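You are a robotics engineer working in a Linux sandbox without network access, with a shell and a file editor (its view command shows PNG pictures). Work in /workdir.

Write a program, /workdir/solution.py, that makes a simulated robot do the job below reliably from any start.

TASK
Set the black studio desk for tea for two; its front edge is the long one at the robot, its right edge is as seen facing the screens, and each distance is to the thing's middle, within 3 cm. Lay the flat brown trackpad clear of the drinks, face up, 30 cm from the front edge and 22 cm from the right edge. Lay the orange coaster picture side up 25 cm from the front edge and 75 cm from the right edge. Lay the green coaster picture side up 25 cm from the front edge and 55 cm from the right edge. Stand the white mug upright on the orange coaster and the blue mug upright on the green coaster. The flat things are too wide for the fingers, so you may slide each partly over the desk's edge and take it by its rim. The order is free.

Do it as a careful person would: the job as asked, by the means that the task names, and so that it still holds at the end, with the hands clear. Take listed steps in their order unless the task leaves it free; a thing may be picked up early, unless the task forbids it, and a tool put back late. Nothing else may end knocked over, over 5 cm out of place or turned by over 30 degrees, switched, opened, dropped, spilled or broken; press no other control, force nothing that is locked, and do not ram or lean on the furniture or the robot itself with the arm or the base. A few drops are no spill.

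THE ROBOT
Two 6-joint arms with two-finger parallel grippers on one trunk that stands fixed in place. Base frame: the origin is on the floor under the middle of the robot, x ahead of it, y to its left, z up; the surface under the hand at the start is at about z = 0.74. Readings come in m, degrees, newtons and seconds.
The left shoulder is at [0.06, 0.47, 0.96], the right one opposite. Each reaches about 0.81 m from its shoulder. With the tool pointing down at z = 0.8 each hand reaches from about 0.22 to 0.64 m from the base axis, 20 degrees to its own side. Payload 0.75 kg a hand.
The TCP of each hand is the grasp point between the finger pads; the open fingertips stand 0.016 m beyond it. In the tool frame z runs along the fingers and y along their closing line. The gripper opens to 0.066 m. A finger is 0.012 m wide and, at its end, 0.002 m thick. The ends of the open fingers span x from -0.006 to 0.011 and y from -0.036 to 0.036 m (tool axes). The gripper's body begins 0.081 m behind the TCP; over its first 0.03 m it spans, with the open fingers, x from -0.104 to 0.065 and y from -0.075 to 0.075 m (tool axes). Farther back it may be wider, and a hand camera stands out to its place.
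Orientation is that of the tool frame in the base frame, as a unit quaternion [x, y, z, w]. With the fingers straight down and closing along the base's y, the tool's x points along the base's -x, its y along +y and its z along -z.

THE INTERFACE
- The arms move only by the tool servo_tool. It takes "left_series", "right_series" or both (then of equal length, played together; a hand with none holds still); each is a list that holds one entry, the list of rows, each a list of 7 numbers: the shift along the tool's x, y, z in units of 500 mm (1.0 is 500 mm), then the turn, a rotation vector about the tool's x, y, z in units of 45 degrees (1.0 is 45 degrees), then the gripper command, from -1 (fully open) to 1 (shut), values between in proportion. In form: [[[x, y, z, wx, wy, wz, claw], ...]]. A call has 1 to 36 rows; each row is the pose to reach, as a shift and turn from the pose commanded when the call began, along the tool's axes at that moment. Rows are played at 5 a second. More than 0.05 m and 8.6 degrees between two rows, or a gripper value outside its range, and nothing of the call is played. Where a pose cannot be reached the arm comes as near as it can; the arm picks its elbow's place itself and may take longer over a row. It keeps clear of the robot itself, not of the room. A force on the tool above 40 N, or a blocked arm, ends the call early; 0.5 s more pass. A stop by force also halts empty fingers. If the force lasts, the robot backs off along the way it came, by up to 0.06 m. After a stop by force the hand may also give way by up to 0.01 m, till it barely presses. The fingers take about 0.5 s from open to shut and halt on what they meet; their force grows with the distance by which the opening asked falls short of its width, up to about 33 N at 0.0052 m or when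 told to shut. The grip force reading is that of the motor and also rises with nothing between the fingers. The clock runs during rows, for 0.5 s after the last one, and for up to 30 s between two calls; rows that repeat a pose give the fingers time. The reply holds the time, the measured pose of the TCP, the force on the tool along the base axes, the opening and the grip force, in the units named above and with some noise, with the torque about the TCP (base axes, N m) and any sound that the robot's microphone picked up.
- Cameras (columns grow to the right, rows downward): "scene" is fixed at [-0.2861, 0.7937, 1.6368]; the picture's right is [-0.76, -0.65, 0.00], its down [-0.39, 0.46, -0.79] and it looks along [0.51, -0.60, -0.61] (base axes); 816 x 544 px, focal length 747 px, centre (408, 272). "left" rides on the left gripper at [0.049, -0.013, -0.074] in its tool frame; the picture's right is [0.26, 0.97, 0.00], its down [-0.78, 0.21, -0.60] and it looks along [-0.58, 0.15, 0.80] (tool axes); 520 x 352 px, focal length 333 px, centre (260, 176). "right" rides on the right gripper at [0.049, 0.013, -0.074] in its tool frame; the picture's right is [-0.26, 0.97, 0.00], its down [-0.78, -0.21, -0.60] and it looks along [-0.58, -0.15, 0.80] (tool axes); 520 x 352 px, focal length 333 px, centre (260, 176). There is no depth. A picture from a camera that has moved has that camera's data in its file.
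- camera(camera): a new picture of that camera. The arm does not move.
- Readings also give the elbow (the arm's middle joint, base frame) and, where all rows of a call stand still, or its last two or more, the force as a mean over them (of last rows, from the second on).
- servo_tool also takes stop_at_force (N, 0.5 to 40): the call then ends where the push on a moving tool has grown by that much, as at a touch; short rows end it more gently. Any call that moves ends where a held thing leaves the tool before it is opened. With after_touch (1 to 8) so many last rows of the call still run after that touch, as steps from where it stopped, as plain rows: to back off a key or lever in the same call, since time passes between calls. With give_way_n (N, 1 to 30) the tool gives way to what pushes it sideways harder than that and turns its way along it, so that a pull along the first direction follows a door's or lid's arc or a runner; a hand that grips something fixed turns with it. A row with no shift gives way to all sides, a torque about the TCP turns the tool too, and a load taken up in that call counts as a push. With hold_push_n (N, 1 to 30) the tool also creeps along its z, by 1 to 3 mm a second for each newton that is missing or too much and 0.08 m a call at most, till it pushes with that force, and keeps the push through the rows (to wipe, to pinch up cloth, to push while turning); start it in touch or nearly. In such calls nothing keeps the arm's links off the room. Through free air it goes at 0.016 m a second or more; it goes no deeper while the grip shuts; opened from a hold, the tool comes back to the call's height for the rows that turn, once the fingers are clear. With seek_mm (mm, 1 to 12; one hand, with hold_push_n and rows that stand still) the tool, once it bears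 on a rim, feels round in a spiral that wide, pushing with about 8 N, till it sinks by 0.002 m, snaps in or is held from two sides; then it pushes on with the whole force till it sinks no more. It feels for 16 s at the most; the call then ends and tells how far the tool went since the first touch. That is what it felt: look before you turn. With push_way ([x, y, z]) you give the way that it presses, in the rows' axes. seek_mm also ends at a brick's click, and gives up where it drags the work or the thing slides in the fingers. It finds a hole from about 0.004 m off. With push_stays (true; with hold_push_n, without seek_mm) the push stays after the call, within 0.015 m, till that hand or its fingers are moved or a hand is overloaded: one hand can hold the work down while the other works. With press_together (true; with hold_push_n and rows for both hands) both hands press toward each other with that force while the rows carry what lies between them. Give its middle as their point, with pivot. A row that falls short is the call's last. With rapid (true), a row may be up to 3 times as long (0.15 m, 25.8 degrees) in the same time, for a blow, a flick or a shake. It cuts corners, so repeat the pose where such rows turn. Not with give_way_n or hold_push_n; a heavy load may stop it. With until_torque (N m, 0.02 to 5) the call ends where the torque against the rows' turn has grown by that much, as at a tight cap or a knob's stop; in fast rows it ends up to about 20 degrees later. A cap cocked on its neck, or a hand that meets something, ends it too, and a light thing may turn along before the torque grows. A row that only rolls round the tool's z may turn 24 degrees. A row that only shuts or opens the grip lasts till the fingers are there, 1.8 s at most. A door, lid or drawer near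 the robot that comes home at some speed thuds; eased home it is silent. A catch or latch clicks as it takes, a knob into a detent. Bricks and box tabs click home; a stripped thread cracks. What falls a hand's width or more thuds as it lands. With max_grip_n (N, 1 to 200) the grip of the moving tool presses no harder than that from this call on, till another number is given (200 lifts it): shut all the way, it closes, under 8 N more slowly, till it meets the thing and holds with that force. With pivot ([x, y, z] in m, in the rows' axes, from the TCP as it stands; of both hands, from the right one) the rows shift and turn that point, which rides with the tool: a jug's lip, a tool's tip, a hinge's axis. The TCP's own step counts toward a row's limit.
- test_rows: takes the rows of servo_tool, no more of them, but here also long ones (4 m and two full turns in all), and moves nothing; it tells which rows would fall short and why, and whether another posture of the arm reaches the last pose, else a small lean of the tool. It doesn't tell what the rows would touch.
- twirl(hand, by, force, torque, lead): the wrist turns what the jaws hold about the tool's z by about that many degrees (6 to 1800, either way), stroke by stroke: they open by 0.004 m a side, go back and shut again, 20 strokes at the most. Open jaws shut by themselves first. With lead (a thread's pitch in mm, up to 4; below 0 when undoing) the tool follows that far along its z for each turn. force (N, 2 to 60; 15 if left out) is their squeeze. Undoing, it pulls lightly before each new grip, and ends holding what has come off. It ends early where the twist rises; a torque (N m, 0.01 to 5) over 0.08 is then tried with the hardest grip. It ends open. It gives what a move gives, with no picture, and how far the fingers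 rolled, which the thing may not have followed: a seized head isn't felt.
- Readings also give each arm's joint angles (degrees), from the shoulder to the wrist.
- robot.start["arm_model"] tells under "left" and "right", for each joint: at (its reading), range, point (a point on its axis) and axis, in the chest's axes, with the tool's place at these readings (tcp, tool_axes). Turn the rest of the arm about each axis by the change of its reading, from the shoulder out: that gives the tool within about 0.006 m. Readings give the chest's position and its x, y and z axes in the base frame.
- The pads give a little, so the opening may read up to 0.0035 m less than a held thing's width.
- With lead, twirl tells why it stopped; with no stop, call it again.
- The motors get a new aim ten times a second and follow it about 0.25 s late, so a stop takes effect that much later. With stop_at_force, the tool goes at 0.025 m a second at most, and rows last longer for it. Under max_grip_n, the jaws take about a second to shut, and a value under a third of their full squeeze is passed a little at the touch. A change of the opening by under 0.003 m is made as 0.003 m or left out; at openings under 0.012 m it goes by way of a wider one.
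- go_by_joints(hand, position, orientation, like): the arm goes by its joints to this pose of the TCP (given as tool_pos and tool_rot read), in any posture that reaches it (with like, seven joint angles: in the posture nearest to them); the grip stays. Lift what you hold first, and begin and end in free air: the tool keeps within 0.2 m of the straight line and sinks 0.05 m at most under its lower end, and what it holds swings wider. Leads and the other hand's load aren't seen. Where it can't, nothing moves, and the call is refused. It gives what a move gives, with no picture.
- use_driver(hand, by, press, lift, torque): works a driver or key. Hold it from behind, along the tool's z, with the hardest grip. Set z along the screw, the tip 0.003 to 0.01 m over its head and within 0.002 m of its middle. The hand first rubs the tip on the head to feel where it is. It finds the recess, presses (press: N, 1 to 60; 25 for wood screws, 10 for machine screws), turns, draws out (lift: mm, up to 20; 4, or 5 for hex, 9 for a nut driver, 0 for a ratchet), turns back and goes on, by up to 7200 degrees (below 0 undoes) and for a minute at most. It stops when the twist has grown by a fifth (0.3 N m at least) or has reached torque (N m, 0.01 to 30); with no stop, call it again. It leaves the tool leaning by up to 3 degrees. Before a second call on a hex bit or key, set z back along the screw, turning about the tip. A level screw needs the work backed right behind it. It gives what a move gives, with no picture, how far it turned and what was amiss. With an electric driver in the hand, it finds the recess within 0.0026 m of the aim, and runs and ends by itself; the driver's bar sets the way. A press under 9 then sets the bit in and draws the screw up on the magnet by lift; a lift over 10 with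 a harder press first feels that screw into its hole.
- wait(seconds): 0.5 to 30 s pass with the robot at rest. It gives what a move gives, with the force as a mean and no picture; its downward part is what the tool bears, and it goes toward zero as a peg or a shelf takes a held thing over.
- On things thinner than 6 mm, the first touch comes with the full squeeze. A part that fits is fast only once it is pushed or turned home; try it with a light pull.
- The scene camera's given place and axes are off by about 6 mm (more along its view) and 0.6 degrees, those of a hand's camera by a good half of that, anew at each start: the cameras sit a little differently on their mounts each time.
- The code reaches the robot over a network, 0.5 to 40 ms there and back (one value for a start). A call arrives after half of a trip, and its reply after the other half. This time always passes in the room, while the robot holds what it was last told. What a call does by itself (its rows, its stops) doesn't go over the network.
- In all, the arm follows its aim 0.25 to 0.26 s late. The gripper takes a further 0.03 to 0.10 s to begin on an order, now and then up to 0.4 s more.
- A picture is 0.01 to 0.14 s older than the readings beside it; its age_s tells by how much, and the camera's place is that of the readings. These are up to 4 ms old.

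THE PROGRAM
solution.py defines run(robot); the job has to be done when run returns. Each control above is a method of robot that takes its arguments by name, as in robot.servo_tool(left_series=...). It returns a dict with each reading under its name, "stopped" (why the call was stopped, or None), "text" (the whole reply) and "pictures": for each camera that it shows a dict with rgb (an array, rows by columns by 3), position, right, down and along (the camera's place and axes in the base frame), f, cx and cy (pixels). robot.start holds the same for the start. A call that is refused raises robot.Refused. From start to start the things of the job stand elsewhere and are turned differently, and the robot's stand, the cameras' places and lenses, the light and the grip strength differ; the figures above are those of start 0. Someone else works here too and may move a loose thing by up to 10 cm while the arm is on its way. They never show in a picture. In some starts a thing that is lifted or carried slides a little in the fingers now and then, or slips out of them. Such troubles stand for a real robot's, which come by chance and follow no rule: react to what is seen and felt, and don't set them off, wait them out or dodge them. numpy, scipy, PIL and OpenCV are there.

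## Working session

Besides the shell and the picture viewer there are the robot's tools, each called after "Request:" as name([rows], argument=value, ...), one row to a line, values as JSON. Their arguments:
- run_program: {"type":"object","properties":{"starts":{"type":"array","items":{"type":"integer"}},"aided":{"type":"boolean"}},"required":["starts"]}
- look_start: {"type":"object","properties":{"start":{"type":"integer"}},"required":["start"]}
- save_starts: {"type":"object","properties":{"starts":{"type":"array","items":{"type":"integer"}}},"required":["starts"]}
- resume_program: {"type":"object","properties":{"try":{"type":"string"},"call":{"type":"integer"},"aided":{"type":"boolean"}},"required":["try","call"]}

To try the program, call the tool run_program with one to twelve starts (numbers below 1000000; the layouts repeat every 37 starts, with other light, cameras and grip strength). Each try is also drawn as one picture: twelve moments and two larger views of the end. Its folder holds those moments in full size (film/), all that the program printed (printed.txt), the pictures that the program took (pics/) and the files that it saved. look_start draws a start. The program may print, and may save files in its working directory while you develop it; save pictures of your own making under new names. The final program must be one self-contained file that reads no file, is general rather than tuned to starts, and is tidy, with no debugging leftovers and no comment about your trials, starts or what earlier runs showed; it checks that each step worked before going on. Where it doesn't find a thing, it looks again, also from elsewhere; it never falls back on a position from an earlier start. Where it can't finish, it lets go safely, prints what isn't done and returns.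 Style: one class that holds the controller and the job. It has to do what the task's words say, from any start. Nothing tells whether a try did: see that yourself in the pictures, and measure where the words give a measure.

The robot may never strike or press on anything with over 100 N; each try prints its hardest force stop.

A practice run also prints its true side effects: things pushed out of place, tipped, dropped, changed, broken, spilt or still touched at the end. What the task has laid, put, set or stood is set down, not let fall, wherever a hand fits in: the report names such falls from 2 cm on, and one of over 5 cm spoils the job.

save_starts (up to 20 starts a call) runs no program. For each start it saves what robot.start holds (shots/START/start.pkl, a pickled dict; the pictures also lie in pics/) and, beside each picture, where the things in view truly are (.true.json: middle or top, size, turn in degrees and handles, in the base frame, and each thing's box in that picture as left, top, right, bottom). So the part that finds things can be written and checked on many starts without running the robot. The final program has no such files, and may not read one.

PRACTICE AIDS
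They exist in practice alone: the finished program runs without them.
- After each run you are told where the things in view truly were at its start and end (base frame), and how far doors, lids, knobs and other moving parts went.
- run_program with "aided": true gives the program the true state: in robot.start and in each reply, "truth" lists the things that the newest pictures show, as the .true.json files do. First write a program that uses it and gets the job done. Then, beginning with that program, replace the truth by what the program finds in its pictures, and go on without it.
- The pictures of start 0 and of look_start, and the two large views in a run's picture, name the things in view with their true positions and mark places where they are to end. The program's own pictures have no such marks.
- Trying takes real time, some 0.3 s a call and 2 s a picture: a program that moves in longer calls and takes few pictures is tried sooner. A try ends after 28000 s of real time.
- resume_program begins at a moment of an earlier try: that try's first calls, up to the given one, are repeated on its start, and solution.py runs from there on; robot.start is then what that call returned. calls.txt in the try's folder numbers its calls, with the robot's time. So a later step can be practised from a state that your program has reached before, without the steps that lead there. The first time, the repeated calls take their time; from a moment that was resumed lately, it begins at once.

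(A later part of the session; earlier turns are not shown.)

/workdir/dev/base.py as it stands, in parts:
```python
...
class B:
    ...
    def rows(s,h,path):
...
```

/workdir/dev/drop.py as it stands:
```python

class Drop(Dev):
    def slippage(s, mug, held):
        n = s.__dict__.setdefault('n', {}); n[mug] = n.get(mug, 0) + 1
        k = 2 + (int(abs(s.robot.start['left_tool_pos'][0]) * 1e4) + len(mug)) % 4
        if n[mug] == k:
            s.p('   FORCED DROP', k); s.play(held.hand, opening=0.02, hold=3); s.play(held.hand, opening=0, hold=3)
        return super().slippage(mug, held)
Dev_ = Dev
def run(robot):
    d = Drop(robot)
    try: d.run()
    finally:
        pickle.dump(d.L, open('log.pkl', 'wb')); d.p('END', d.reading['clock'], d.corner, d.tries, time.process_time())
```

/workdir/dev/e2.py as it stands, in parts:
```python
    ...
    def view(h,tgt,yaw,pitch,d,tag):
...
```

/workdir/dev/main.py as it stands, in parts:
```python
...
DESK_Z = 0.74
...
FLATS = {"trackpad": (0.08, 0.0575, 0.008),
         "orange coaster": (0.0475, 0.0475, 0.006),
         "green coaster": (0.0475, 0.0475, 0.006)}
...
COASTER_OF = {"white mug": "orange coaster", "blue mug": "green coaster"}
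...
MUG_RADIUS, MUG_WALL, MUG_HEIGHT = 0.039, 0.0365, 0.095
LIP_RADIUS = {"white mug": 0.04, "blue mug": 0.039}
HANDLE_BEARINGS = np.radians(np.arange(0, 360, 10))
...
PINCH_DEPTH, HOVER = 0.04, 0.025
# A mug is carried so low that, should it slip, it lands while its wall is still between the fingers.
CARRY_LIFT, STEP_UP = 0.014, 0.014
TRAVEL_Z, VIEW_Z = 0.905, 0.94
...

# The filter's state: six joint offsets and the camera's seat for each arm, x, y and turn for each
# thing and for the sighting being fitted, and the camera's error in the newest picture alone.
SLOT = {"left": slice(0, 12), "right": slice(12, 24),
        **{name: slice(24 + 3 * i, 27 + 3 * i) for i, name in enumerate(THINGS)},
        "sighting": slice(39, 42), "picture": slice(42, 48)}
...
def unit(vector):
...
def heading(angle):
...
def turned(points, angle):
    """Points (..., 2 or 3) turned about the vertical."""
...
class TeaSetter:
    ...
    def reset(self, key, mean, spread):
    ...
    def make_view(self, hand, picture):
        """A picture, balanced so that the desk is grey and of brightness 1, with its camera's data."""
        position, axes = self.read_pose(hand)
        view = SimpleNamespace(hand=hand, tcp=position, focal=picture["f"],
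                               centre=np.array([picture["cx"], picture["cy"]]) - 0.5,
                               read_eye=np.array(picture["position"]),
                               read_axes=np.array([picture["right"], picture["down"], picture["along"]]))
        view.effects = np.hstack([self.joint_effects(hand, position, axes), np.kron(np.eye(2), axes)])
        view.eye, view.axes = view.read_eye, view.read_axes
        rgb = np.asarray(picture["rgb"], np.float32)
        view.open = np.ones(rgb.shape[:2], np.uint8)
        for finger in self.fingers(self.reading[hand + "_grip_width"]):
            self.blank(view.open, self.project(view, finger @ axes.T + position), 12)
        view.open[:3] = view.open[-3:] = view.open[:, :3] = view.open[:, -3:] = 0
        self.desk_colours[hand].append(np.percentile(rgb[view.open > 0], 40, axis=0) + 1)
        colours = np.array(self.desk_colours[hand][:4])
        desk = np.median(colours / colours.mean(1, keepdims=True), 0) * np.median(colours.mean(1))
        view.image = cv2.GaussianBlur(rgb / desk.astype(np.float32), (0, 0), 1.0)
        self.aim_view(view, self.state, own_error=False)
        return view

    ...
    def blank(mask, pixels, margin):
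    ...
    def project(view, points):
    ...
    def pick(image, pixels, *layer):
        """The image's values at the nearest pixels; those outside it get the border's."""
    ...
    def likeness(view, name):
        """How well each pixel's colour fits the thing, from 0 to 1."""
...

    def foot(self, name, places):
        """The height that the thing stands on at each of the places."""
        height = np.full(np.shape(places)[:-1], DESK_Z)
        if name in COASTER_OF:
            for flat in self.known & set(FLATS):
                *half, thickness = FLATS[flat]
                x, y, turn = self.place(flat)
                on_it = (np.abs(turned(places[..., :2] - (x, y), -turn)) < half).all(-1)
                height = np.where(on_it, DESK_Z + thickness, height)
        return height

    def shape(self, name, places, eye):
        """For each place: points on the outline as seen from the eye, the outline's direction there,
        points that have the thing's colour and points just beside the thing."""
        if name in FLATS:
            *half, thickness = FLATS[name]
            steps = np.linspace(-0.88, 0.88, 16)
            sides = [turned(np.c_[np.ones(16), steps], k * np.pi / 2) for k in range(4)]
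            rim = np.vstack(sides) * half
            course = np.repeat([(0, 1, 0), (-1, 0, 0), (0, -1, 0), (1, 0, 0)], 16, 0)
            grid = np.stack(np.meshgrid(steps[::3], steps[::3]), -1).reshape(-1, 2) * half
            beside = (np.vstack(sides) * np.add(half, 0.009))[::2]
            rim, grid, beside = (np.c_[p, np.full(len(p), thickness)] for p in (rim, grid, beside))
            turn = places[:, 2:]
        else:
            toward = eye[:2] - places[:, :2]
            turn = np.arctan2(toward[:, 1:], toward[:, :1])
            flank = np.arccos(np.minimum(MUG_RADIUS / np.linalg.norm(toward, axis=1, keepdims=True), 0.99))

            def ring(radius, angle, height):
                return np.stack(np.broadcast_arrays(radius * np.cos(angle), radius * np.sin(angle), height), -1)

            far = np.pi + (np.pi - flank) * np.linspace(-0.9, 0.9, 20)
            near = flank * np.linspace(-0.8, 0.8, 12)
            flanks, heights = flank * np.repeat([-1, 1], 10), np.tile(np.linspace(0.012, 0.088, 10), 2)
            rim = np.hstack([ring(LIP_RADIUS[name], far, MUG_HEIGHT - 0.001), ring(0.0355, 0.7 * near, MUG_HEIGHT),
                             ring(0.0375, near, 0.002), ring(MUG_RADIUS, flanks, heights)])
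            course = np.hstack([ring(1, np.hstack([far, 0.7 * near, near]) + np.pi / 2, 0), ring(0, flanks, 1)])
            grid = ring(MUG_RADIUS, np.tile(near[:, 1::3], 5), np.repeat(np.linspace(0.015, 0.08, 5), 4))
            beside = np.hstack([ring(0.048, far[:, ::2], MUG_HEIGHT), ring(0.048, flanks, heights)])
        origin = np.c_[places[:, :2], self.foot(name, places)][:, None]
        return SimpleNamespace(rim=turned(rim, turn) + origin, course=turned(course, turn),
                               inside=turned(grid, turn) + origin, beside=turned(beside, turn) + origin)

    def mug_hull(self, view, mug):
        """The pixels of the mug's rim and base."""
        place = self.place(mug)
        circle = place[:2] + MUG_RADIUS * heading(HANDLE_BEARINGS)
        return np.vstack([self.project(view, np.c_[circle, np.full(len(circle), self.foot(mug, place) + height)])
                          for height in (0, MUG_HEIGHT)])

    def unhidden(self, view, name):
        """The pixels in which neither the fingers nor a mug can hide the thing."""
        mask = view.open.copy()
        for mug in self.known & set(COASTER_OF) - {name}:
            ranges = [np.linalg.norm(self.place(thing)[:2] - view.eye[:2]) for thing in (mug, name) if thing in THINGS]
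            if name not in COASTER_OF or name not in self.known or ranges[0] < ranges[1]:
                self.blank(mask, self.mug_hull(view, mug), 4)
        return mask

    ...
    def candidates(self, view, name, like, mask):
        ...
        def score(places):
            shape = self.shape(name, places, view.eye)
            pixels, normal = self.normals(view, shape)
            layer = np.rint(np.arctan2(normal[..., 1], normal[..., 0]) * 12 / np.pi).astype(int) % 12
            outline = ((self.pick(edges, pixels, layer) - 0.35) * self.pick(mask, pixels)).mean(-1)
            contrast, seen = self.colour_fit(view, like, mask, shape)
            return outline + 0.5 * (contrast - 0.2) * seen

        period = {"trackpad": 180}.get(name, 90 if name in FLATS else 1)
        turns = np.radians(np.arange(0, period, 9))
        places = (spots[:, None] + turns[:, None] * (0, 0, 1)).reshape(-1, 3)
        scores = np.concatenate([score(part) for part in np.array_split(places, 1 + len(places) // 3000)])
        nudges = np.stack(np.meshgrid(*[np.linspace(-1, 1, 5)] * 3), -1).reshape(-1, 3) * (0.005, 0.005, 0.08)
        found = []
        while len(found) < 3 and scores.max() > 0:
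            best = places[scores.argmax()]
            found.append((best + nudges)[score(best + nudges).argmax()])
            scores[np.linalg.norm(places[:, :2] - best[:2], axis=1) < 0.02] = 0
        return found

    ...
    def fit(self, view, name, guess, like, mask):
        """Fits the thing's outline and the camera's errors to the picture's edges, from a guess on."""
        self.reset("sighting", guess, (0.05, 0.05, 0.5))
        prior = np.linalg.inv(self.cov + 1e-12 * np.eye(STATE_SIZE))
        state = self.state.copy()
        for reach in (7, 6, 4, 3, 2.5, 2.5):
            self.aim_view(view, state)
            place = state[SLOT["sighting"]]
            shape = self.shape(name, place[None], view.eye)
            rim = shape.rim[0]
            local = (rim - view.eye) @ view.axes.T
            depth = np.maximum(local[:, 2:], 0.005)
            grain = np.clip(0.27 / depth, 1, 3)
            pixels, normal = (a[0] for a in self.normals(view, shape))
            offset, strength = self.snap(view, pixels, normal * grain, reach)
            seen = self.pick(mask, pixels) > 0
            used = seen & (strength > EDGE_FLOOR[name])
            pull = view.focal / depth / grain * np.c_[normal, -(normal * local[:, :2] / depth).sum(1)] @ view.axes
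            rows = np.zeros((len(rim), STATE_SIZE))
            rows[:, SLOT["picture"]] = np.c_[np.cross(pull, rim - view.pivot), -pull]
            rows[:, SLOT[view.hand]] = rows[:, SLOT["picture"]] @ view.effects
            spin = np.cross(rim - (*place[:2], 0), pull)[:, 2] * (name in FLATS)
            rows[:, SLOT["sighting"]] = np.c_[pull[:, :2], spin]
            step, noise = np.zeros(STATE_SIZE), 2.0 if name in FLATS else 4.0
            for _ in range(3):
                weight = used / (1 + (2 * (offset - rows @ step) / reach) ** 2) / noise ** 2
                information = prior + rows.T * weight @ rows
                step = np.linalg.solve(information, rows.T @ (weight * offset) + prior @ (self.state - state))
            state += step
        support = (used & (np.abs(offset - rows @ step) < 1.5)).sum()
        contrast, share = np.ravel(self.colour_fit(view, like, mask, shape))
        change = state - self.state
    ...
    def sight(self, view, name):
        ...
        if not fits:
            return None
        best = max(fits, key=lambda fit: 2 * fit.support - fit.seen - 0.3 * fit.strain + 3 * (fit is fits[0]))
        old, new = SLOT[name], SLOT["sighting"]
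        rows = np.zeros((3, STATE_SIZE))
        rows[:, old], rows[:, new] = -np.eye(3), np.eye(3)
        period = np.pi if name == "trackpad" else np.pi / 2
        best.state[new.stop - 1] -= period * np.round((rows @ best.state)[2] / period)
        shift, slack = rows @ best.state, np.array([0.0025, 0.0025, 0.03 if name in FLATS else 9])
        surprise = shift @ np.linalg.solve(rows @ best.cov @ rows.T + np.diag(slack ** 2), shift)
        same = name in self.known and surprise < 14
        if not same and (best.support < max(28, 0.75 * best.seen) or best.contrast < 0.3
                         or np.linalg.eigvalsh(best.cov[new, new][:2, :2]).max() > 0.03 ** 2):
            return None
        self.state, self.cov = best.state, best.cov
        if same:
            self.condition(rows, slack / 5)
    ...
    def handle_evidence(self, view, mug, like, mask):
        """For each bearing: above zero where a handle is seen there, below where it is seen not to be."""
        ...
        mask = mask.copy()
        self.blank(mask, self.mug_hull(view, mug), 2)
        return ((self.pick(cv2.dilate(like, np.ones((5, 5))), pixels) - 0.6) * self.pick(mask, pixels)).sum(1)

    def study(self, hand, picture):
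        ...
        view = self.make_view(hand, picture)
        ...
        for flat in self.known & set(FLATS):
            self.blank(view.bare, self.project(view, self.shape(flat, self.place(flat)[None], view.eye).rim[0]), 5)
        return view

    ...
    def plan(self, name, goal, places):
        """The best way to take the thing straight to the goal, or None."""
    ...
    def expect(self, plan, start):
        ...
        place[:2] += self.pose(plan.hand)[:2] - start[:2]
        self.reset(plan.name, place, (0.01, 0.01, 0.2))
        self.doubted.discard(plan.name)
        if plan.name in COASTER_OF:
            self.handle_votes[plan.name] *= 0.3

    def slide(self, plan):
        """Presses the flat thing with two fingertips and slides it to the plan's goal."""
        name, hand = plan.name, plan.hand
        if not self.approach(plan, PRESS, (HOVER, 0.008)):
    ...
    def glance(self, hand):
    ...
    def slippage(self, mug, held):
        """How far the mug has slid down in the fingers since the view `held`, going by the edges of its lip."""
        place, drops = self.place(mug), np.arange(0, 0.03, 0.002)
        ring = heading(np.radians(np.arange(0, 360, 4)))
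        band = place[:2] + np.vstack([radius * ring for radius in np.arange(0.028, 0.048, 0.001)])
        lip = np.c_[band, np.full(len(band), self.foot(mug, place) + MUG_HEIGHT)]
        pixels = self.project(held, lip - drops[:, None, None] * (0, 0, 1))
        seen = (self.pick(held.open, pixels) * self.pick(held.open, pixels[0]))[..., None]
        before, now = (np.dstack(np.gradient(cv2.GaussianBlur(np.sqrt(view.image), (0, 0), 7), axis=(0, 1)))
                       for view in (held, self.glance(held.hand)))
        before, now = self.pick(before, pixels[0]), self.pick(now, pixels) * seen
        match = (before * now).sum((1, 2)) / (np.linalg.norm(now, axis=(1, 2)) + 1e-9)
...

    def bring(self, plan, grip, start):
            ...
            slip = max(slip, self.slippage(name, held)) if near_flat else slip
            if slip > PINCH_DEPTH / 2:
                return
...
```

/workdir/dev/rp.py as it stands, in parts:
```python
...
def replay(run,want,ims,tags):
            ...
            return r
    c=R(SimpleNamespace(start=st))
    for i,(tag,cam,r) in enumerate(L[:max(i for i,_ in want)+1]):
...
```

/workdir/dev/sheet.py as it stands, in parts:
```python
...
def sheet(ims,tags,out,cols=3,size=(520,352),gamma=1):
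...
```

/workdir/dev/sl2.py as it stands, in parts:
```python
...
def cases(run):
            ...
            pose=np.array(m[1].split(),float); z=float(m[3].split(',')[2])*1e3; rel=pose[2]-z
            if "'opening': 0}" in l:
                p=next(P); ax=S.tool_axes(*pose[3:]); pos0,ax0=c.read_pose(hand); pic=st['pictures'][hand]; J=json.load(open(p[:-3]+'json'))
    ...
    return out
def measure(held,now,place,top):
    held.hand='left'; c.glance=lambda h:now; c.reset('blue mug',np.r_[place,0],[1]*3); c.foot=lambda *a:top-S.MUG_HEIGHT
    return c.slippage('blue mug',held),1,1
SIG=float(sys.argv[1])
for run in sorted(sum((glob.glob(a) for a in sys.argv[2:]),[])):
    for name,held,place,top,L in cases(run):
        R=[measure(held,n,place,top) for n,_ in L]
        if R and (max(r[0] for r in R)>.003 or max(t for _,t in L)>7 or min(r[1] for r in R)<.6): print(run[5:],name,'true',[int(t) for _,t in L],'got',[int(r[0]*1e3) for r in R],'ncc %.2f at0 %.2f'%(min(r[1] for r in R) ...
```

```bash
cd /workdir; cp dev/main.py dev/main_v3.py; python3 - <<'E'
s=open('dev/main.py').read()
def rep(a,b,n=1):
    global s
    assert s.count(a)==n,(a,s.count(a)); s=s.replace(a,b)
rep('''LIP_RADIUS = {''','''# A mug may stand tilted on a flat thing's edge. Its place is that of its axis at this height.
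GRIP_HEIGHT = 0.075
LIP_RADIUS = {''')
rep('''# The filter's state: six joint offsets and the camera's seat for each arm, x, y and turn for each
# thing and for the sighting being fitted, and the camera's error in the newest picture alone.''',
'''# The filter's state: six joint offsets and the camera's seat for each arm, x, y and turn (a mug's tilt)
# for each thing and for the sighting being fitted, and the camera's error in the newest picture alone.''')
rep('''    def foot(self, name, places):
        """The height that the thing stands on at each of the places."""
        height = np.full(np.shape(places)[:-1], DESK_Z)
        if name in COASTER_OF:
            for flat in self.known & set(FLATS):
                *half, thickness = FLATS[flat]
                x, y, turn = self.place(flat)
                on_it = (np.abs(turned(places[..., :2] - (x, y), -turn)) < half).all(-1)
                height = np.where(on_it, DESK_Z + thickness, height)
        return height
''','''    def footing(self, name, places):
        """At each place: the height of the thing's base, and the way it can tilt off a flat thing's edge."""
        height, way = np.full(places.shape[:-1], DESK_Z), np.zeros(places.shape[:-1] + (2,))
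        for flat in self.known & set(FLATS) if name in COASTER_OF else ():
            *half, thickness = FLATS[flat]
            x, y, turn = self.place(flat)
            local, firm = turned(places[..., :2] - (x, y), -turn), np.subtract(half, 0.01)
            outward = local - np.clip(local, -firm, firm)
            beyond = np.maximum(np.linalg.norm(outward, axis=-1) - 0.01, 0) / MUG_RADIUS
            height = np.where(beyond < 1.1, DESK_Z + thickness / (1 + beyond), height)
            way = np.where(beyond[..., None] < 1.1, turned(unit(outward), turn), way)
        return height, way

    def foot(self, name, places):
        return self.footing(name, places)[0]
''')
rep('''        points that have the thing's colour and points just beside the thing."""
        if name in FLATS:''','''        points that have the thing's colour and points just beside the thing."""
        height, way = self.footing(name, places)
        tilt = way * places[:, 2:]
        if name in FLATS:''')
rep('''            toward = eye[:2] - places[:, :2]
''','''            toward = eye[:2] - places[:, :2] - tilt * (eye[2] - DESK_Z - GRIP_HEIGHT)
''')
rep('''            def ring(radius, angle, height):
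                return np.stack(np.broadcast_arrays(radius * np.cos(angle), radius * np.sin(angle), height), -1)
''','''            def ring(radius, angle, level):
                return np.stack(np.broadcast_arrays(radius * np.cos(angle), radius * np.sin(angle), level), -1)
''')
rep('''        origin = np.c_[places[:, :2], self.foot(name, places)][:, None]
        return SimpleNamespace(rim=turned(rim, turn) + origin, course=turned(course, turn),
                               inside=turned(grid, turn) + origin, beside=turned(beside, turn) + origin)

    def mug_hull(self, view, mug):
        """The pixels of the mug's rim and base."""
        place = self.place(mug)
        circle = place[:2] + MUG_RADIUS * heading(HANDLE_BEARINGS)
        return np.vstack([self.project(view, np.c_[circle, np.full(len(circle), self.foot(mug, place) + height)])
                          for height in (0, MUG_HEIGHT)])
''','''        origin = np.c_[places[:, :2] - tilt * GRIP_HEIGHT, height][:, None]
        stance = Rotation.from_rotvec(tilt @ [(0, 1, 0), (-1, 0, 0)]) * Rotation.from_rotvec(turn * (0, 0, 1))
        frame = stance.inv().as_matrix()
        return SimpleNamespace(rim=rim @ frame + origin, course=course @ frame,
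                               inside=grid @ frame + origin, beside=beside @ frame + origin)

    def outline(self, view, name):
        """The pixels of the thing's outline, where it was last."""
        return self.project(view, self.shape(name, self.place(name)[None], view.eye).rim[0])
''')
rep('self.blank(mask, self.mug_hull(view, mug), 4)','self.blank(mask, self.outline(view, mug), 5)')
rep('self.blank(mask, self.mug_hull(view, mug), 2)','self.blank(mask, self.outline(view, mug), 3)')
rep('self.blank(view.bare, self.project(view, self.shape(flat, self.place(flat)[None], view.eye).rim[0]), 5)','self.blank(view.bare, self.outline(view, flat), 5)')
rep('''        period = {"trackpad": 180}.get(name, 90 if name in FLATS else 1)
        turns = np.radians(np.arange(0, period, 9))
''','''        turns = np.radians(np.arange(0, {"trackpad": 180}.get(name, 90 if name in FLATS else 10), 9))
''')
rep('self.reset("sighting", guess, (0.05, 0.05, 0.5))','self.reset("sighting", guess, (0.05, 0.05, 0.5 if name in FLATS else 0.1))')
rep('''            shape = self.shape(name, place[None], view.eye)
            rim = shape.rim[0]
''','''            shape = self.shape(name, place[None], view.eye)
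            rim = shape.rim[0]
            swing = (self.shape(name, place[None] + (0, 0, 1e-3), view.eye).rim[0] - rim) / 1e-3
''')
rep('''            spin = np.cross(rim - (*place[:2], 0), pull)[:, 2] * (name in FLATS)
            rows[:, SLOT["sighting"]] = np.c_[pull[:, :2], spin]
''','''            rows[:, SLOT["sighting"]] = np.c_[pull[:, :2], (pull * swing).sum(1)]
''')
rep('0.03 if name in FLATS else 9])','0.03 if name in FLATS else 0.1])')
open('dev/main.py','w').write(s)
E
sed -i 's/^    c=R(SimpleNamespace(start=st))/    c=R(SimpleNamespace(start=st)); c.fits=[]/' dev/rp.py
python3 dev/rp.py 016_start39,17w,18w,19w,22w,23w,24w,62b,63b,64b; cat dev/tp.py
```

```text
start39 17 white mug there [0.6, -0.2, 0.4, 0.4] z4 63/64 c0.89
start39 18 white mug there [0.6, -0.2, 0.2, 0.4] z3 55/58 c0.82
start39 19 white mug there [0.4, -0.2, 0.7, 0.3] z3 63/64 c0.80
start39 22 white mug None [0.4, -0.1, nan, -0.4] z3 17/26 c0.21
start39 23 white mug there [0.7, -0.2, 0.4, 0.4] z3 63/64 c0.89
start39 24 white mug there [0.6, 0.1, 0.2, 0.3] z3 64/64 c0.90
start39 62 blue mug there [0.8, 0.1, 0.7, 0.4] z3 55/63 c0.98
start39 63 blue mug there [1.7, -0.2, 0.8, 0.5] z2 55/64 c0.80
start39 64 blue mug there [1.1, 0.0, 0.7, 0.2] z3 52/64 c0.78
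import sys,pickle,json,time,numpy as np
sys.path.insert(0,'dev')
from types import SimpleNamespace
import main as S
np.set_printoptions(suppress=True,linewidth=200,precision=3)
def layout(s):
    T=[]
    for c in('scene','left','right'): T+=json.load(open(f'shots/{s}/pics/000_{c}.true.json'))['things']
    d=[t for t in T if 'desk' in t['name']][0]['top']; corner=np.array([d[0]-.355,d[1]-.64]); out={}
    for t in T:
        if t['name'] in('trackpad','printed coaster','mug'):
            c=np.array(t['centre'][:2]);a=np.radians(t['yaw']);v=c[1]-corner[1]
            if t['name']=='mug': out['white mug' if v>.65 else 'blue mug']=np.r_[c-.019*S.heading(a),a]
            elif t['name']=='trackpad': out['trackpad']=np.r_[c,a]
            else: out['orange coaster' if v>.63 else 'green coaster']=np.r_[c,a]
    return corner,out
def sim(s,edit=None):
    st=pickle.load(open(f'shots/{s}/start.pkl','rb')); corner,T=layout(s)
    c=S.TeaSetter(SimpleNamespace(start=st)); c.corner=corner; c.locate_desk=lambda:99
    if edit: edit(c,T)
    for n,p in T.items():
        c.reset(n,p,[.001]*3); c.known.add(n)
        if n in S.COASTER_OF: c.handle_votes[n]=-np.abs((S.HANDLE_BEARINGS-p[2]+np.pi)%(2*np.pi)-np.pi)*4
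    out=[]
    for k in range(12):
        p=c.next_plan()
        if not p: break
        vp=c.viewpoints(np.r_[c.place(p.name)[:2],.76],p.name,p.hand)
        aside=np.linalg.norm(p.goal-c.goal(p.name))>.001
        out.append(f"{p.name[0]}{'*' if aside else ''}{p.hand[0].upper()} {p.yaw:.0f} {p.leans[0]}/{p.leans[1]} c{p.cost:.1f}"+('' if vp and vp[0][0]==p.hand else ' v!'))
        c.state[S.SLOT[p.name]][:2]=p.goal
    return out,[n for n in T if not c.is_done(n)],len(T)
if __name__=='__main__':
    for s in range(37):
        t=time.time(); out,left,n=sim(s); print(s,' | '.join(out),left or '',n if n<5 else '','%.0fs'%(time.time()-t))
```

View /workdir/dev/v.png

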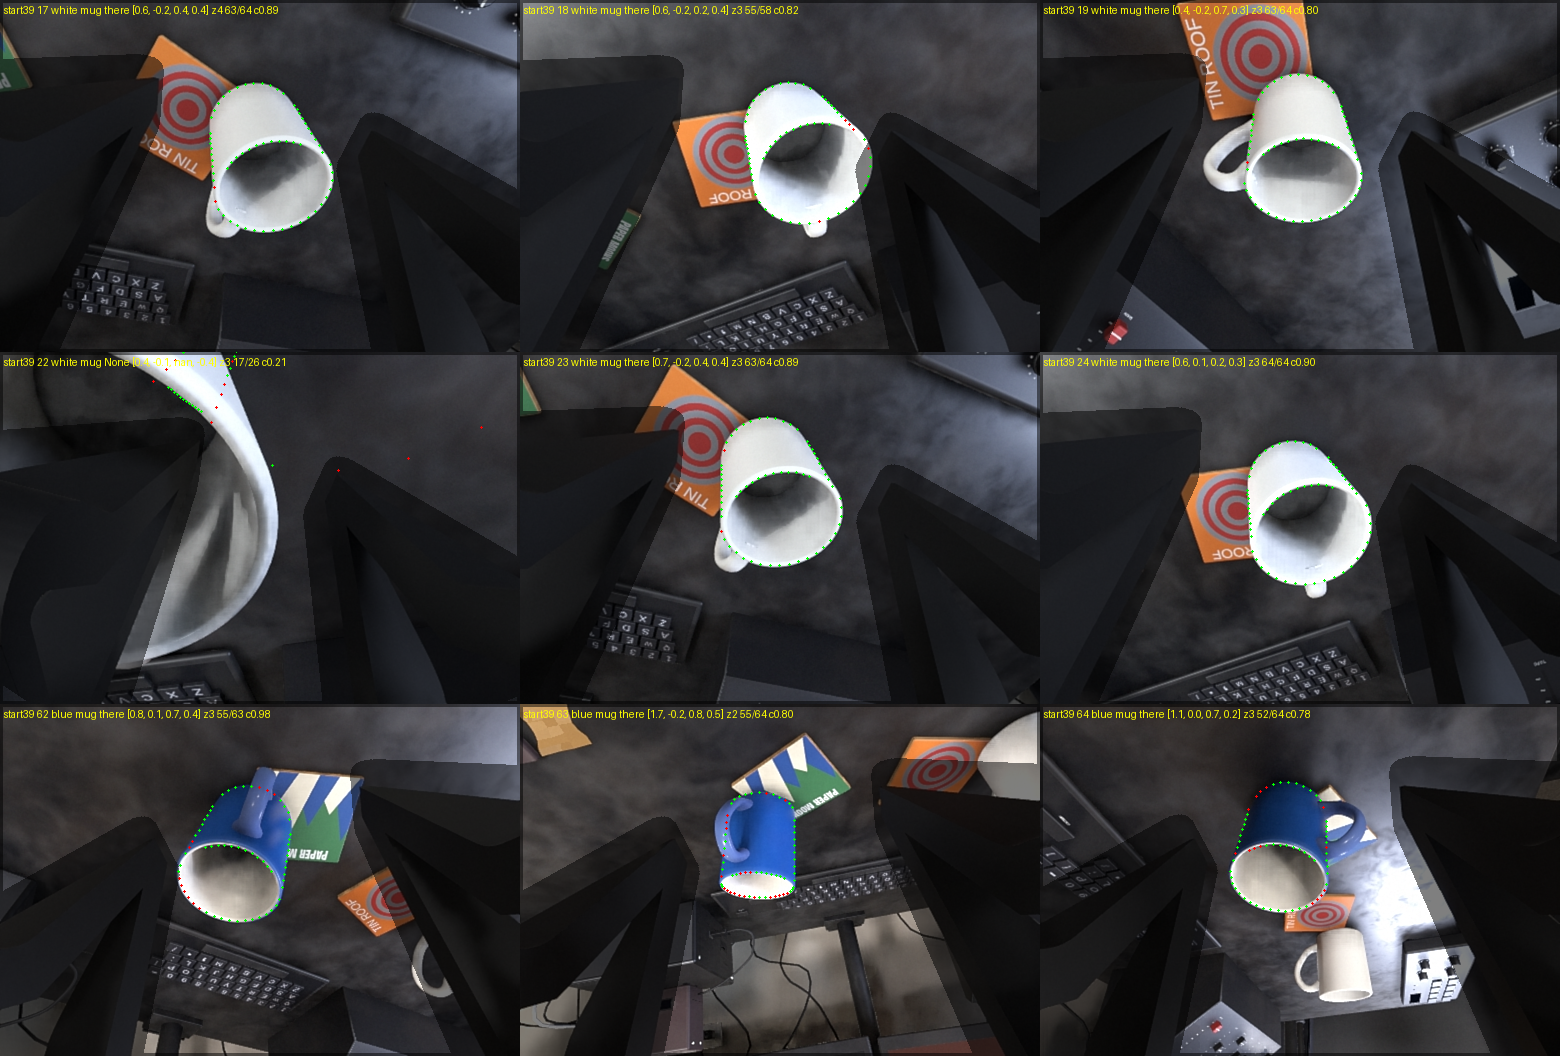

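```bash
cd /workdir; python3 - <<'E'
s=open('dev/main.py').read()
def rep(a,b,n=1):
    global s
    assert s.count(a)==n,(a,s.count(a)); s=s.replace(a,b)
rep("np.meshgrid(*[np.linspace(-1, 1, 5)] * 3)","np.meshgrid(*[(0, -0.5, 0.5, -1, 1)] * 3)")
rep('''        self.reset(plan.name, place, (0.01, 0.01, 0.2))
        self.doubted.discard(plan.name)
        if plan.name in COASTER_OF:
            self.handle_votes[plan.name] *= 0.3
''','''        if plan.name in COASTER_OF:
            place[2] = 0
            self.handle_votes[plan.name] *= 0.3
        self.reset(plan.name, place, (0.01, 0.01, 0.2))
        self.doubted.discard(plan.name)
''')
open('dev/main.py','w').write(s)
t=open('dev/sl2.py').read()
t=t.replace('''            if "'opening': 0}" in l:''','''            forced,last=("'opening': 0.02}" in last),l
            if "'opening': 0}" in l and not forced and .0015<float(re.search(r' w (\\S+)',l)[1])<.013:''').replace("out=[]\n","out=[]; last=''\n",1)
t=t[:t.index('def measure')]+'''
def measure(held,now,place,top):
    drops=np.arange(0,.042,.002); ring=S.heading(np.radians(np.arange(0,360,4)))
    band=place[:2]+np.vstack([r*ring for r in np.arange(.028,.048,.001)]); lip=np.c_[band,np.full(len(band),top)]
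    px=c.project(held,lip-drops[:,None,None]*(0,0,1)); seen=(c.pick(held.open,px)*c.pick(held.open,px[0]))[...,None]
    b,n=(np.dstack(np.gradient(cv2.GaussianBlur(np.sqrt(v.image),(0,0),7),axis=(0,1))) for v in (held,now))
    b,n=c.pick(b,px[0]),c.pick(n,px)*seen
    m=(b*n).sum((1,2))/(np.linalg.norm(n,axis=(1,2))+1e-9)/np.linalg.norm(b*seen[0])
    return drops[m.argmax()],m.max(),m[0]
for run in sorted(sum((glob.glob(a) for a in sys.argv[1:]),[])):
    for name,held,place,top,L in cases(run):
        R=[measure(held,n,place,top) for n,_ in L]
        if R and (max(r[0] for r in R)>.003 or max(t for _,t in L)>7 or min(r[1] for r in R)<.8): print(run[5:],name,'true',[int(t) for _,t in L],'got',[int(r[0]*1e3) for r in R],'ncc',[round(float(r[1]),2) for r in R])
'''
open('dev/sl3.py','w').write(t)
E
python3 dev/sl3.py 'runs/014_*' 'runs/015_*' 'runs/016_*'
```

```text
014_start1 blue true [11, 12, 11, 11, 11, 11, 11] got [2, 14, 14, 14, 14, 14, 14] ncc [0.41, 0.42, 0.43, 0.49, 0.52, 0.53, 0.53]
014_start61 blue true [1, 0, 0, 0, 1, 0] got [0, 0, 0, 0, 0, 0] ncc [0.57, 0.5, 0.45, 0.44, 0.45, 0.46]
015_start78 blue true [5, 5, 5, 5, 4, 5, 5] got [4, 4, 4, 4, 4, 4, 4] ncc [0.84, 0.84, 0.84, 0.85, 0.85, 0.85, 0.84]
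015_start83 blue true [2, 1, 6, 6, 6, 6, 6] got [0, 0, 4, 4, 4, 4, 4] ncc [0.79, 0.79, 0.83, 0.83, 0.84, 0.84, 0.84]
015_start86 blue true [1, 0, 0, 0, 1, 0, -1] got [2, 2, 2, 2, 2, 2, 2] ncc [0.8, 0.76, 0.76, 0.78, 0.8, 0.83, 0.85]
016_start39 white true [2, 2, 1, 2, 27] got [2, 2, 2, 2, 22] ncc [0.94, 0.94, 0.94, 0.94, 0.54]
016_start39 blue true [15, 16, 16, 33, 36, 36] got [8, 8, 8, 2, 4, 4] ncc [0.71, 0.73, 0.74, 0.06, 0.07, 0.08]
016_start54 white true [3, 3, 33] got [2, 2, 24] ncc [0.95, 0.95, 0.51]
016_start54 blue true [7, 40] got [4, 6] ncc [0.67, 0.19]
016_start54 blue true [0, 21, 20, 21, 20, 20] got [0, 16, 40, 38, 16, 14] ncc [1.0, 0.28, 0.34, 0.32, 0.32, 0.3]
016_start54 blue true [0, 4] got [0, 8] ncc [1.0, 0.8]
016_start63 white true [-1, 32] got [0, 24] ncc [0.98, 0.58]
016_start63 blue true [1, 1, 0, 0, 27, 27, 24] got [0, 0, 0, 0, 6, 6, 6] ncc [0.57, 0.5, 0.55, 0.48, 0.41, 0.39, 0.36]
016_start63 blue true [0, 0, 0, 0, 0, 1, 0] got [0, 2, 2, 2, 2, 2, 2] ncc [1.0, 0.74, 0.73, 0.75, 0.77, 0.73, 0.79]
```

```bash
cd /workdir; cat > dev/sl4.py <<'E'
import sys; A=sys.argv[1:]; sys.argv=sys.argv[:1]
exec(open('dev/sl3.py').read())
from sheet import sheet
ims=[];tags=[]
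for a in A:
    run,k,*js=a.split(','); name,held,place,top,L=cases('runs/'+run)[int(k)]
    ring=S.heading(np.radians(np.arange(0,360,4)))
    for j in js:
        v,t=(held,0) if j=='h' else L[int(j)]
        im=np.clip(np.sqrt(v.image)*90,0,255).astype('u1'); im[held.open==0]//=2
        for r in (.028,.047):
            for q in c.project(held,np.c_[place+r*ring,np.full(90,top-t/1e3)]): cv2.circle(im,tuple(np.clip(q,-99,999).round().astype(int)),1,(0,255,0),-1)
        ims.append(im); tags.append(f'{run} {j} true {t:.0f}')
sheet(ims,tags,'dev/v.png',cols=3)
E
python3 dev/sl4.py 014_start61,1,h,0,3 016_start63,2,h,3,4 016_start54,4,h,1,3 
```

```text
(no output)
```

View /workdir/dev/v.png

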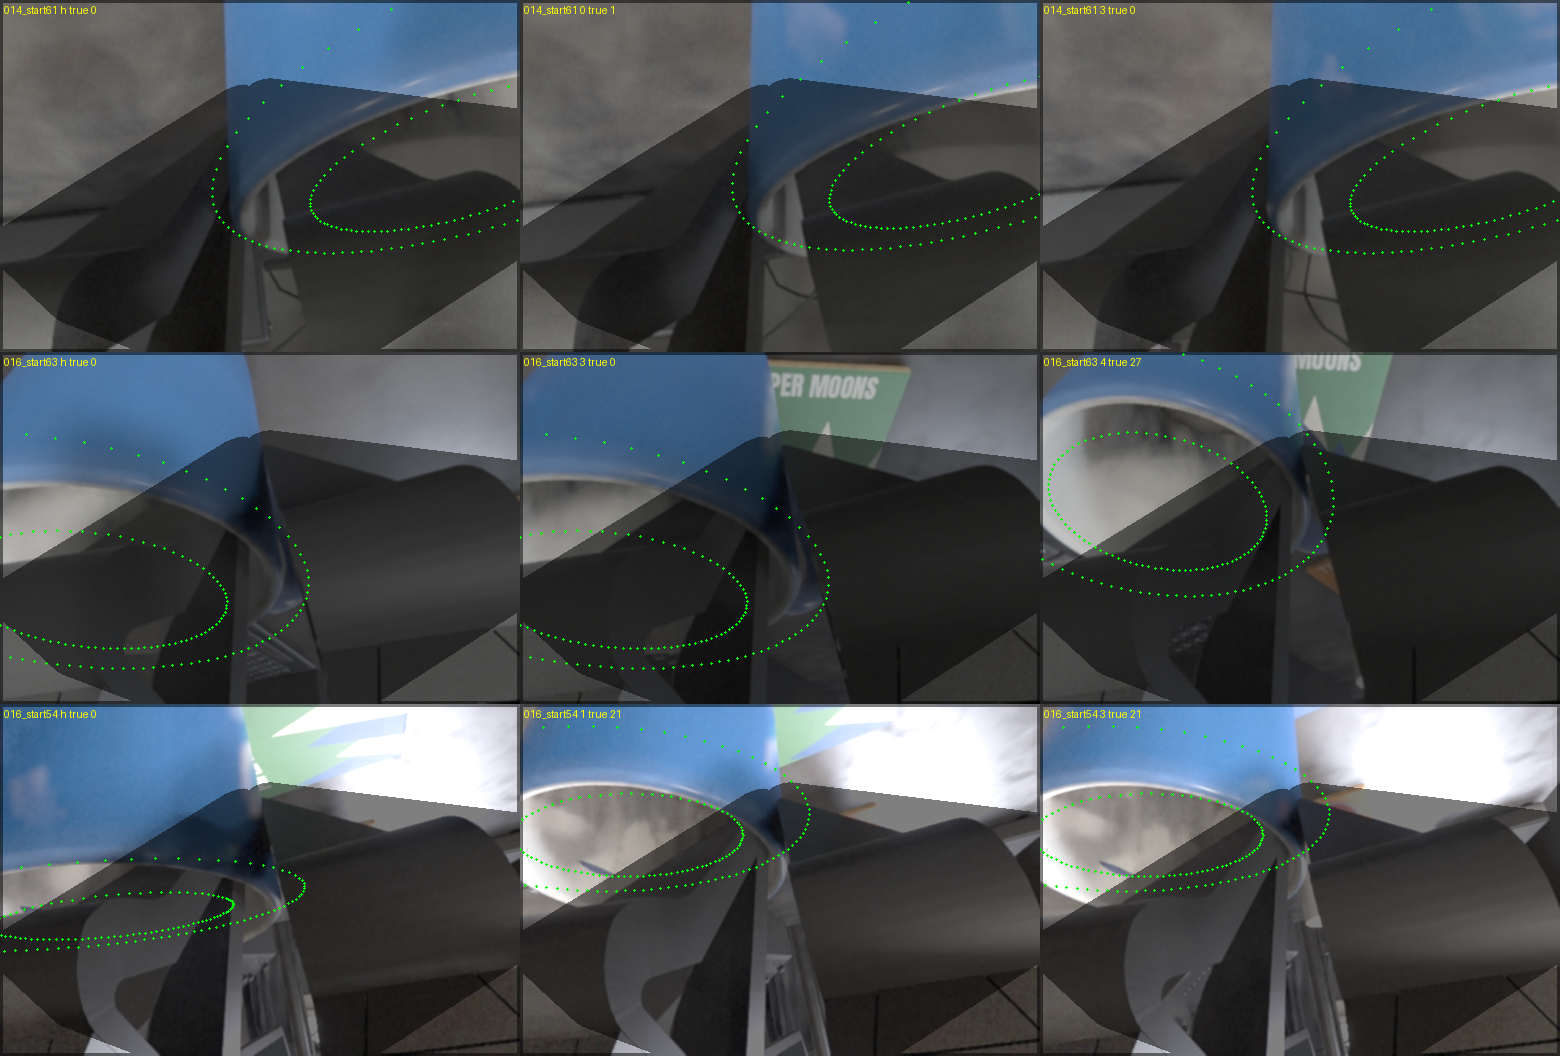

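```bash
cd /workdir; cat > dev/sl5.py <<'E'
import sys; A=sys.argv[1:]; sys.argv=sys.argv[:1]
exec(open('dev/sl3.py').read())
def measure(held,now,place,top,name):
    drops=np.arange(0,.042,.002); ring=S.heading(np.radians(np.arange(0,360,4)))
    band=place[:2]+np.vstack([r*ring for r in np.arange(.026,.05,.001)]); lip=np.c_[band,np.full(len(band),top)]
    px=c.project(held,lip-drops[:,None,None]*(0,0,1))
    frame=np.pad(np.ones(np.subtract(held.open.shape,6)),3)
    mask=frame if name=='blue' else held.open
    seen=(c.pick(mask,px)*c.pick(mask,px[0]))[...,None]
    f=(lambda v:c.likeness(v,'blue mug')) if name=='blue' else (lambda v:np.sqrt(v.image))
    b,n=(np.dstack(np.gradient(cv2.GaussianBlur(f(v),(0,0),7),axis=(0,1))) for v in (held,now))
    b,n=c.pick(b,px[0]),c.pick(n,px)*seen
    m=(b*n).sum((1,2))/(np.linalg.norm(n,axis=(1,2))+1e-9)/np.linalg.norm(b*seen[0])
    return drops[m.argmax()],m.max(),m[0]
for run in sorted(sum((glob.glob(a) for a in A),[])):
    for name,held,place,top,L in cases(run):
        R=[measure(held,n,place,top,name) for n,_ in L]
        if R and (max(r[0] for r in R)>.003 or max(t for _,t in L)>7 or min(r[1] for r in R)<.8): print(run[5:],name,'true',[int(t) for _,t in L],'got',[int(r[0]*1e3) for r in R],'ncc',[round(float(r[1]),2) for r in R])
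E
python3 dev/sl5.py 'runs/014_*' 'runs/015_*' 'runs/016_*'
```

```text
014_start1 blue true [11, 12, 11, 11, 11, 11, 11] got [10, 10, 10, 10, 10, 10, 10] ncc [0.46, 0.45, 0.45, 0.46, 0.45, 0.45, 0.45]
015_start70 blue true [1, 1, 1, 2, 1, 1] got [0, 0, 0, 0, 0, 0] ncc [0.69, 0.75, 0.83, 0.83, 0.83, 0.83]
015_start71 blue true [2, 2, 2, 2, 1, 1, 0] got [2, 2, 2, 2, 2, 2, 2] ncc [0.57, 0.78, 0.81, 0.82, 0.81, 0.81, 0.81]
015_start82 blue true [-2, -1, -1, -1, -2] got [0, 0, 2, 2, 2] ncc [0.79, 0.8, 0.82, 0.81, 0.82]
015_start83 blue true [2, 1, 6, 6, 6, 6, 6] got [0, 2, 4, 4, 4, 4, 4] ncc [0.84, 0.78, 0.83, 0.85, 0.85, 0.86, 0.86]
016_start39 white true [2, 2, 1, 2, 27] got [2, 2, 2, 2, 22] ncc [0.93, 0.92, 0.93, 0.93, 0.51]
016_start39 blue true [15, 16, 16, 33, 36, 36] got [10, 10, 10, 20, 20, 20] ncc [0.77, 0.78, 0.77, 0.42, 0.43, 0.44]
016_start54 white true [3, 3, 33] got [2, 2, 24] ncc [0.94, 0.94, 0.49]
016_start54 blue true [7, 40] got [4, 16] ncc [0.69, 0.64]
016_start54 blue true [0, 21, 20, 21, 20, 20] got [0, 12, 12, 12, 12, 12] ncc [0.99, 0.86, 0.75, 0.75, 0.77, 0.84]
016_start54 blue true [0, 4] got [0, 2] ncc [1.0, 0.43]
016_start63 white true [-1, 32] got [0, 24] ncc [0.97, 0.52]
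016_start63 blue true [1, 1, 0, 0, 27, 27, 24] got [0, 0, 0, 0, 20, 20, 20] ncc [0.95, 0.95, 0.95, 0.95, 0.69, 0.68, 0.71]
016_start63 blue true [0, 0, 0, 0, 0, 1, 0] got [0, 0, 0, 0, 0, 0, 0] ncc [1.0, 0.92, 0.88, 0.83, 0.8, 0.72, 0.74]
```

```bash
cd /workdir; sed -e "s/mask=frame if name=='blue' else held.open/mask=frame/" -e "s/^    f=(lambda.*/    f=lambda v:c.likeness(v,name+' mug')/" dev/sl5.py > dev/sl6.py; python3 dev/sl6.py 'runs/014_*' 'runs/015_*' 'runs/016_*' | grep white; echo; sed -e "s/mask=frame if name=='blue' else held.open/mask=frame/" dev/sl5.py > dev/sl6.py;  python3 dev/sl6.py 'runs/014_*' 'runs/015_*' 'runs/016_*' | grep white
```

```text
015_start83 white true [0, 0, 0, 0, 0, 0] got [0, 0, 0, 0, 0, 0] ncc [0.67, 0.66, 0.64, 0.61, 0.64, 0.64]
016_start39 white true [2, 2, 1, 2, 27] got [0, 0, 2, 2, 20] ncc [0.86, 0.8, 0.83, 0.85, 0.55]
016_start54 white true [3, 3, 33] got [2, 0, 0] ncc [0.95, 0.96, 0.5]
016_start63 white true [-1, 32] got [0, 0] ncc [0.95, 0.39]

016_start39 white true [2, 2, 1, 2, 27] got [2, 2, 2, 2, 6] ncc [0.93, 0.93, 0.93, 0.93, 0.47]
016_start54 white true [3, 3, 33] got [0, 0, 2] ncc [0.95, 0.95, 0.38]
016_start63 white true [-1, 32] got [0, 26] ncc [0.97, 0.39]
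```

```bash
cd /workdir; python3 - <<'E'
s=open('dev/main.py').read()
def rep(a,b,n=1):
    global s
    assert s.count(a)==n,(a,s.count(a)); s=s.replace(a,b)
rep('''        view.open = np.ones(rgb.shape[:2], np.uint8)
''','''        view.frame = np.pad(np.ones(np.subtract(rgb.shape[:2], 6), np.uint8), 3)
        view.open = view.frame.copy()
''')
rep('''        view.open[:3] = view.open[-3:] = view.open[:, :3] = view.open[:, -3:] = 0
''','')
rep("np.arange(0, 0.03, 0.002)\n","np.arange(0, PINCH_DEPTH, 0.002)\n")
rep("np.arange(0.028, 0.048, 0.001)","np.arange(0.026, 0.05, 0.001)")
rep('''        seen = (self.pick(held.open, pixels) * self.pick(held.open, pixels[0]))[..., None]
        before, now = (np.dstack(np.gradient(cv2.GaussianBlur(np.sqrt(view.image), (0, 0), 7), axis=(0, 1)))
                       for view in (held, self.glance(held.hand)))
''','''        views = held, self.glance(held.hand)
        # Blue stands out from the fingers, whereas white in their shade does not.
        if mug == "blue mug":
            images, mask = [self.likeness(view, mug) for view in views], held.frame
        else:
            images, mask = [np.sqrt(view.image) for view in views], held.open
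        seen = (self.pick(mask, pixels) * self.pick(mask, pixels[0]))[..., None]
        before, now = (np.dstack(np.gradient(cv2.GaussianBlur(image, (0, 0), 7), axis=(0, 1))) for image in images)
''')
rep("if slip > PINCH_DEPTH / 2:","if slip > MOST_SLIP:")
rep("CARRY_LIFT, STEP_UP = 0.014, 0.014","CARRY_LIFT, STEP_UP, MOST_SLIP = 0.014, 0.014, 0.015")
open('dev/main.py','w').write(s)
E
awk 'length>120' dev/main.py; python3 dev/tp.py | cut -c1-170 | head -40; cat dev/main.py dev/wrap.py dev/drop.py > solution.py
```

```text
0 oL -42 0/0 c0.0 | gL -55 10/25 c1.2 | wL 54 0/0 c0.7 | bR -1 25/25 c2.8 | tR 87 0/0 c0.5   2s
1 oL -39 0/0 c0.0 | gL -54 5/25 c1.0 | wL -74 5/5 c0.7 | bR 83 20/20 c2.1 | tR 84 0/0 c0.5   2s
2 oL -37 0/0 c0.0 | gL -54 10/25 c1.1 | wL -18 5/5 c0.0 | bR 24 20/20 c2.7 | tR 88 0/0 c0.5   2s
3 oL -37 0/10 c0.0 | gL -50 10/30 c1.9 | wL -59 5/5 c0.4 | bR 39 35/35 c6.6 | tR 8 0/20 c0.4   2s
4 oL -36 0/0 c0.0 | gL -22 0/20 c0.6 | wL -90 0/0 c0.8 | bR 43 35/35 c6.4 | tR -1 0/15 c0.4   2s
5 oL -38 0/0 c0.0 | gL -53 10/25 c1.0 | wL -50 0/0 c0.3 | bR 25 20/20 c2.7 | tR 85 0/0 c0.5   2s
6 oL -39 0/0 c0.0 | gL -54 10/25 c1.2 | wL -35 10/10 c0.2 | bR 15 25/25 c1.7 | tR 85 0/0 c0.5   2s
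7 oL -36 0/10 c0.0 | gL -48 20/30 c2.1 | wL 45 10/10 c1.1 | bR 53 35/35 c4.1 | tR 8 0/20 c0.4   2s
8 oL -31 0/5 c0.0 | gL -44 10/30 c1.1 | wL 14 5/5 c0.4 | b*R 13 25/25 c4.1 | bL -17 20/20 c3.0 | tR 15 0/20 c0.4   11s
9 oL -39 0/10 c0.0 | gL -50 15/30 c2.0 | wL -60 20/20 c2.1 | bR 37 35/35 c3.9 | tR 6 0/20 c0.4   2s
10 oL -36 0/0 c0.0 | gL -51 0/20 c0.3 | wL 17 0/0 c0.3 | bR 58 35/35 c6.5 | tR 1 0/15 c0.4   2s
11 oL -38 0/0 c0.0 | gL -53 15/25 c1.1 | wL -20 0/0 c0.1 | bR -4 25/25 c2.5 | tR 88 0/0 c0.5   2s
12 oL -27 0/0 c0.2 | gL -54 5/25 c1.0 | wL -22 0/0 c0.0 | bR 27 20/20 c2.9 | tR 86 0/0 c0.5   2s
13 oL -60 0/5 c0.2 | gR 52 0/20 c0.3 | wL -28 5/5 c0.0 | bR 6 15/15 c0.6 | tR 92 0/0 c0.6   2s
14 oL -39 0/0 c0.0 | gL -54 5/25 c1.0 | wL -20 10/10 c0.1 | bR 39 25/25 c1.6 | tR 85 0/0 c0.5   2s
15 oL -64 0/0 c0.2 | gL -49 0/20 c0.3 | wL -95 0/0 c0.6 | bR 42 35/35 c6.2 | tR 0 0/15 c0.4   2s
16 oL 29 0/20 c1.1 | gR -9 0/25 c1.6 | wL -90 0/0 c0.5 | bR 22 15/15 c0.8 | tR 79 0/10 c0.6   2s
17 oL 37 0/15 c0.9 | gL -50 5/30 c1.9 | wL 24 0/0 c0.5 | bR 22 30/30 c3.7 | tR 6 0/20 c0.4   2s
18 oL -40 0/15 c0.1 | gR 17 5/30 c1.4 | wL -8 10/10 c0.3 | bR 92 25/25 c3.2 | tR 17 0/20 c0.4   2s
19 oL 10 0/20 c0.7 | gL -48 10/30 c1.9 | wL -22 10/10 c0.1 | bR 68 35/35 c4.0 | tR 8 0/20 c0.4   2s
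20 oL -48 0/10 c0.1 | gR 34 0/10 c0.4 | wL 35 10/10 c0.6 | bR -44 5/5 c0.8 | tR 11 0/10 c0.6   2s
21 oL -43 0/5 c0.0 | gR 47 10/20 c0.3 | wL -52 10/10 c0.5 | bR 20 15/15 c0.5 | tR 82 0/0 c0.5   2s
22 oL -44 0/5 c0.0 | gL -56 10/30 c2.0 | wL -25 20/20 c1.3 | bR -6 15/15 c0.9 | tR 82 0/0 c0.5   2s
23 oL 19 0/20 c0.9 | gR -13 0/30 c2.9 | wL -26 15/15 c0.6 | bR 20 20/20 c2.9 | tR 16 0/20 c0.3   2s
24 oL -114 0/0 c1.5 | gL -52 10/25 c1.1 | wL -70 0/0 c0.4 | bR 13 20/20 c1.9 | tR 86 0/0 c0.5   2s
25 oL -39 0/15 c0.1 | gR -13 0/30 c3.1 | wL 9 10/10 c0.5 | bR 93 25/25 c3.1 | tR 16 0/20 c0.3   2s
26 oL -59 0/5 c0.2 | gR 36 0/20 c0.4 | wL 45 5/5 c1.0 | bR 78 15/15 c1.7 | tR 81 0/0 c0.5   2s
27 oL -44 0/5 c0.0 | gR 48 5/20 c0.3 | wL -9 10/10 c0.2 | bR 21 15/15 c0.5 | tR 83 0/0 c0.5   2s
28 oL 40 0/25 c1.5 | gL -50 5/30 c1.9 | wL 8 5/5 c0.3 | bR 53 35/35 c6.3 | tR 4 0/20 c0.4   2s
29 oL -42 0/15 c0.1 | gR 32 0/30 c1.3 | wL 38 10/10 c1.0 | bR 63 25/25 c1.8 | tR 16 0/20 c0.3   2s
30 oL -36 0/0 c0.0 | gL -22 0/20 c0.6 | wL -16 0/0 c0.0 | bR 42 35/35 c4.4 | tR -3 0/15 c0.4   2s
31 oL -37 0/0 c0.1 | gL -50 0/20 c0.3 | wL -3 5/5 c0.2 | bR 42 35/35 c6.4 | tR 2 0/15 c0.4   2s
32 oL -38 0/10 c0.0 | gL -48 10/30 c1.9 | wL 31 5/5 c0.4 | bR 22 30/30 c3.9 | tR 7 0/20 c0.4   1s
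33 oL -34 0/0 c0.0 | gL -51 0/20 c0.3 | wL -2 0/0 c0.1 | bR 43 35/35 c4.3 | tR -2 0/15 c0.4   2s
34 oL -36 0/0 c0.0 | gL -52 0/20 c0.3 | wL -9 0/0 c0.0 | bR 72 35/35 c4.2 | tR 1 0/15 c0.4   1s
35 oL -33 0/5 c0.0 | gL -48 5/30 c1.0 | wL -57 10/10 c0.7 | b*R 27 40/40 c7.8 | bL -92 25/25 c3.0 | tR 16 0/20 c0.5   11s
36 oL -40 5/15 c0.1 | gR 47 0/30 c1.0 | wL -68 10/10 c0.5 | bR 3 25/25 c1.9 | tR 16 0/20 c0.4   2s
```

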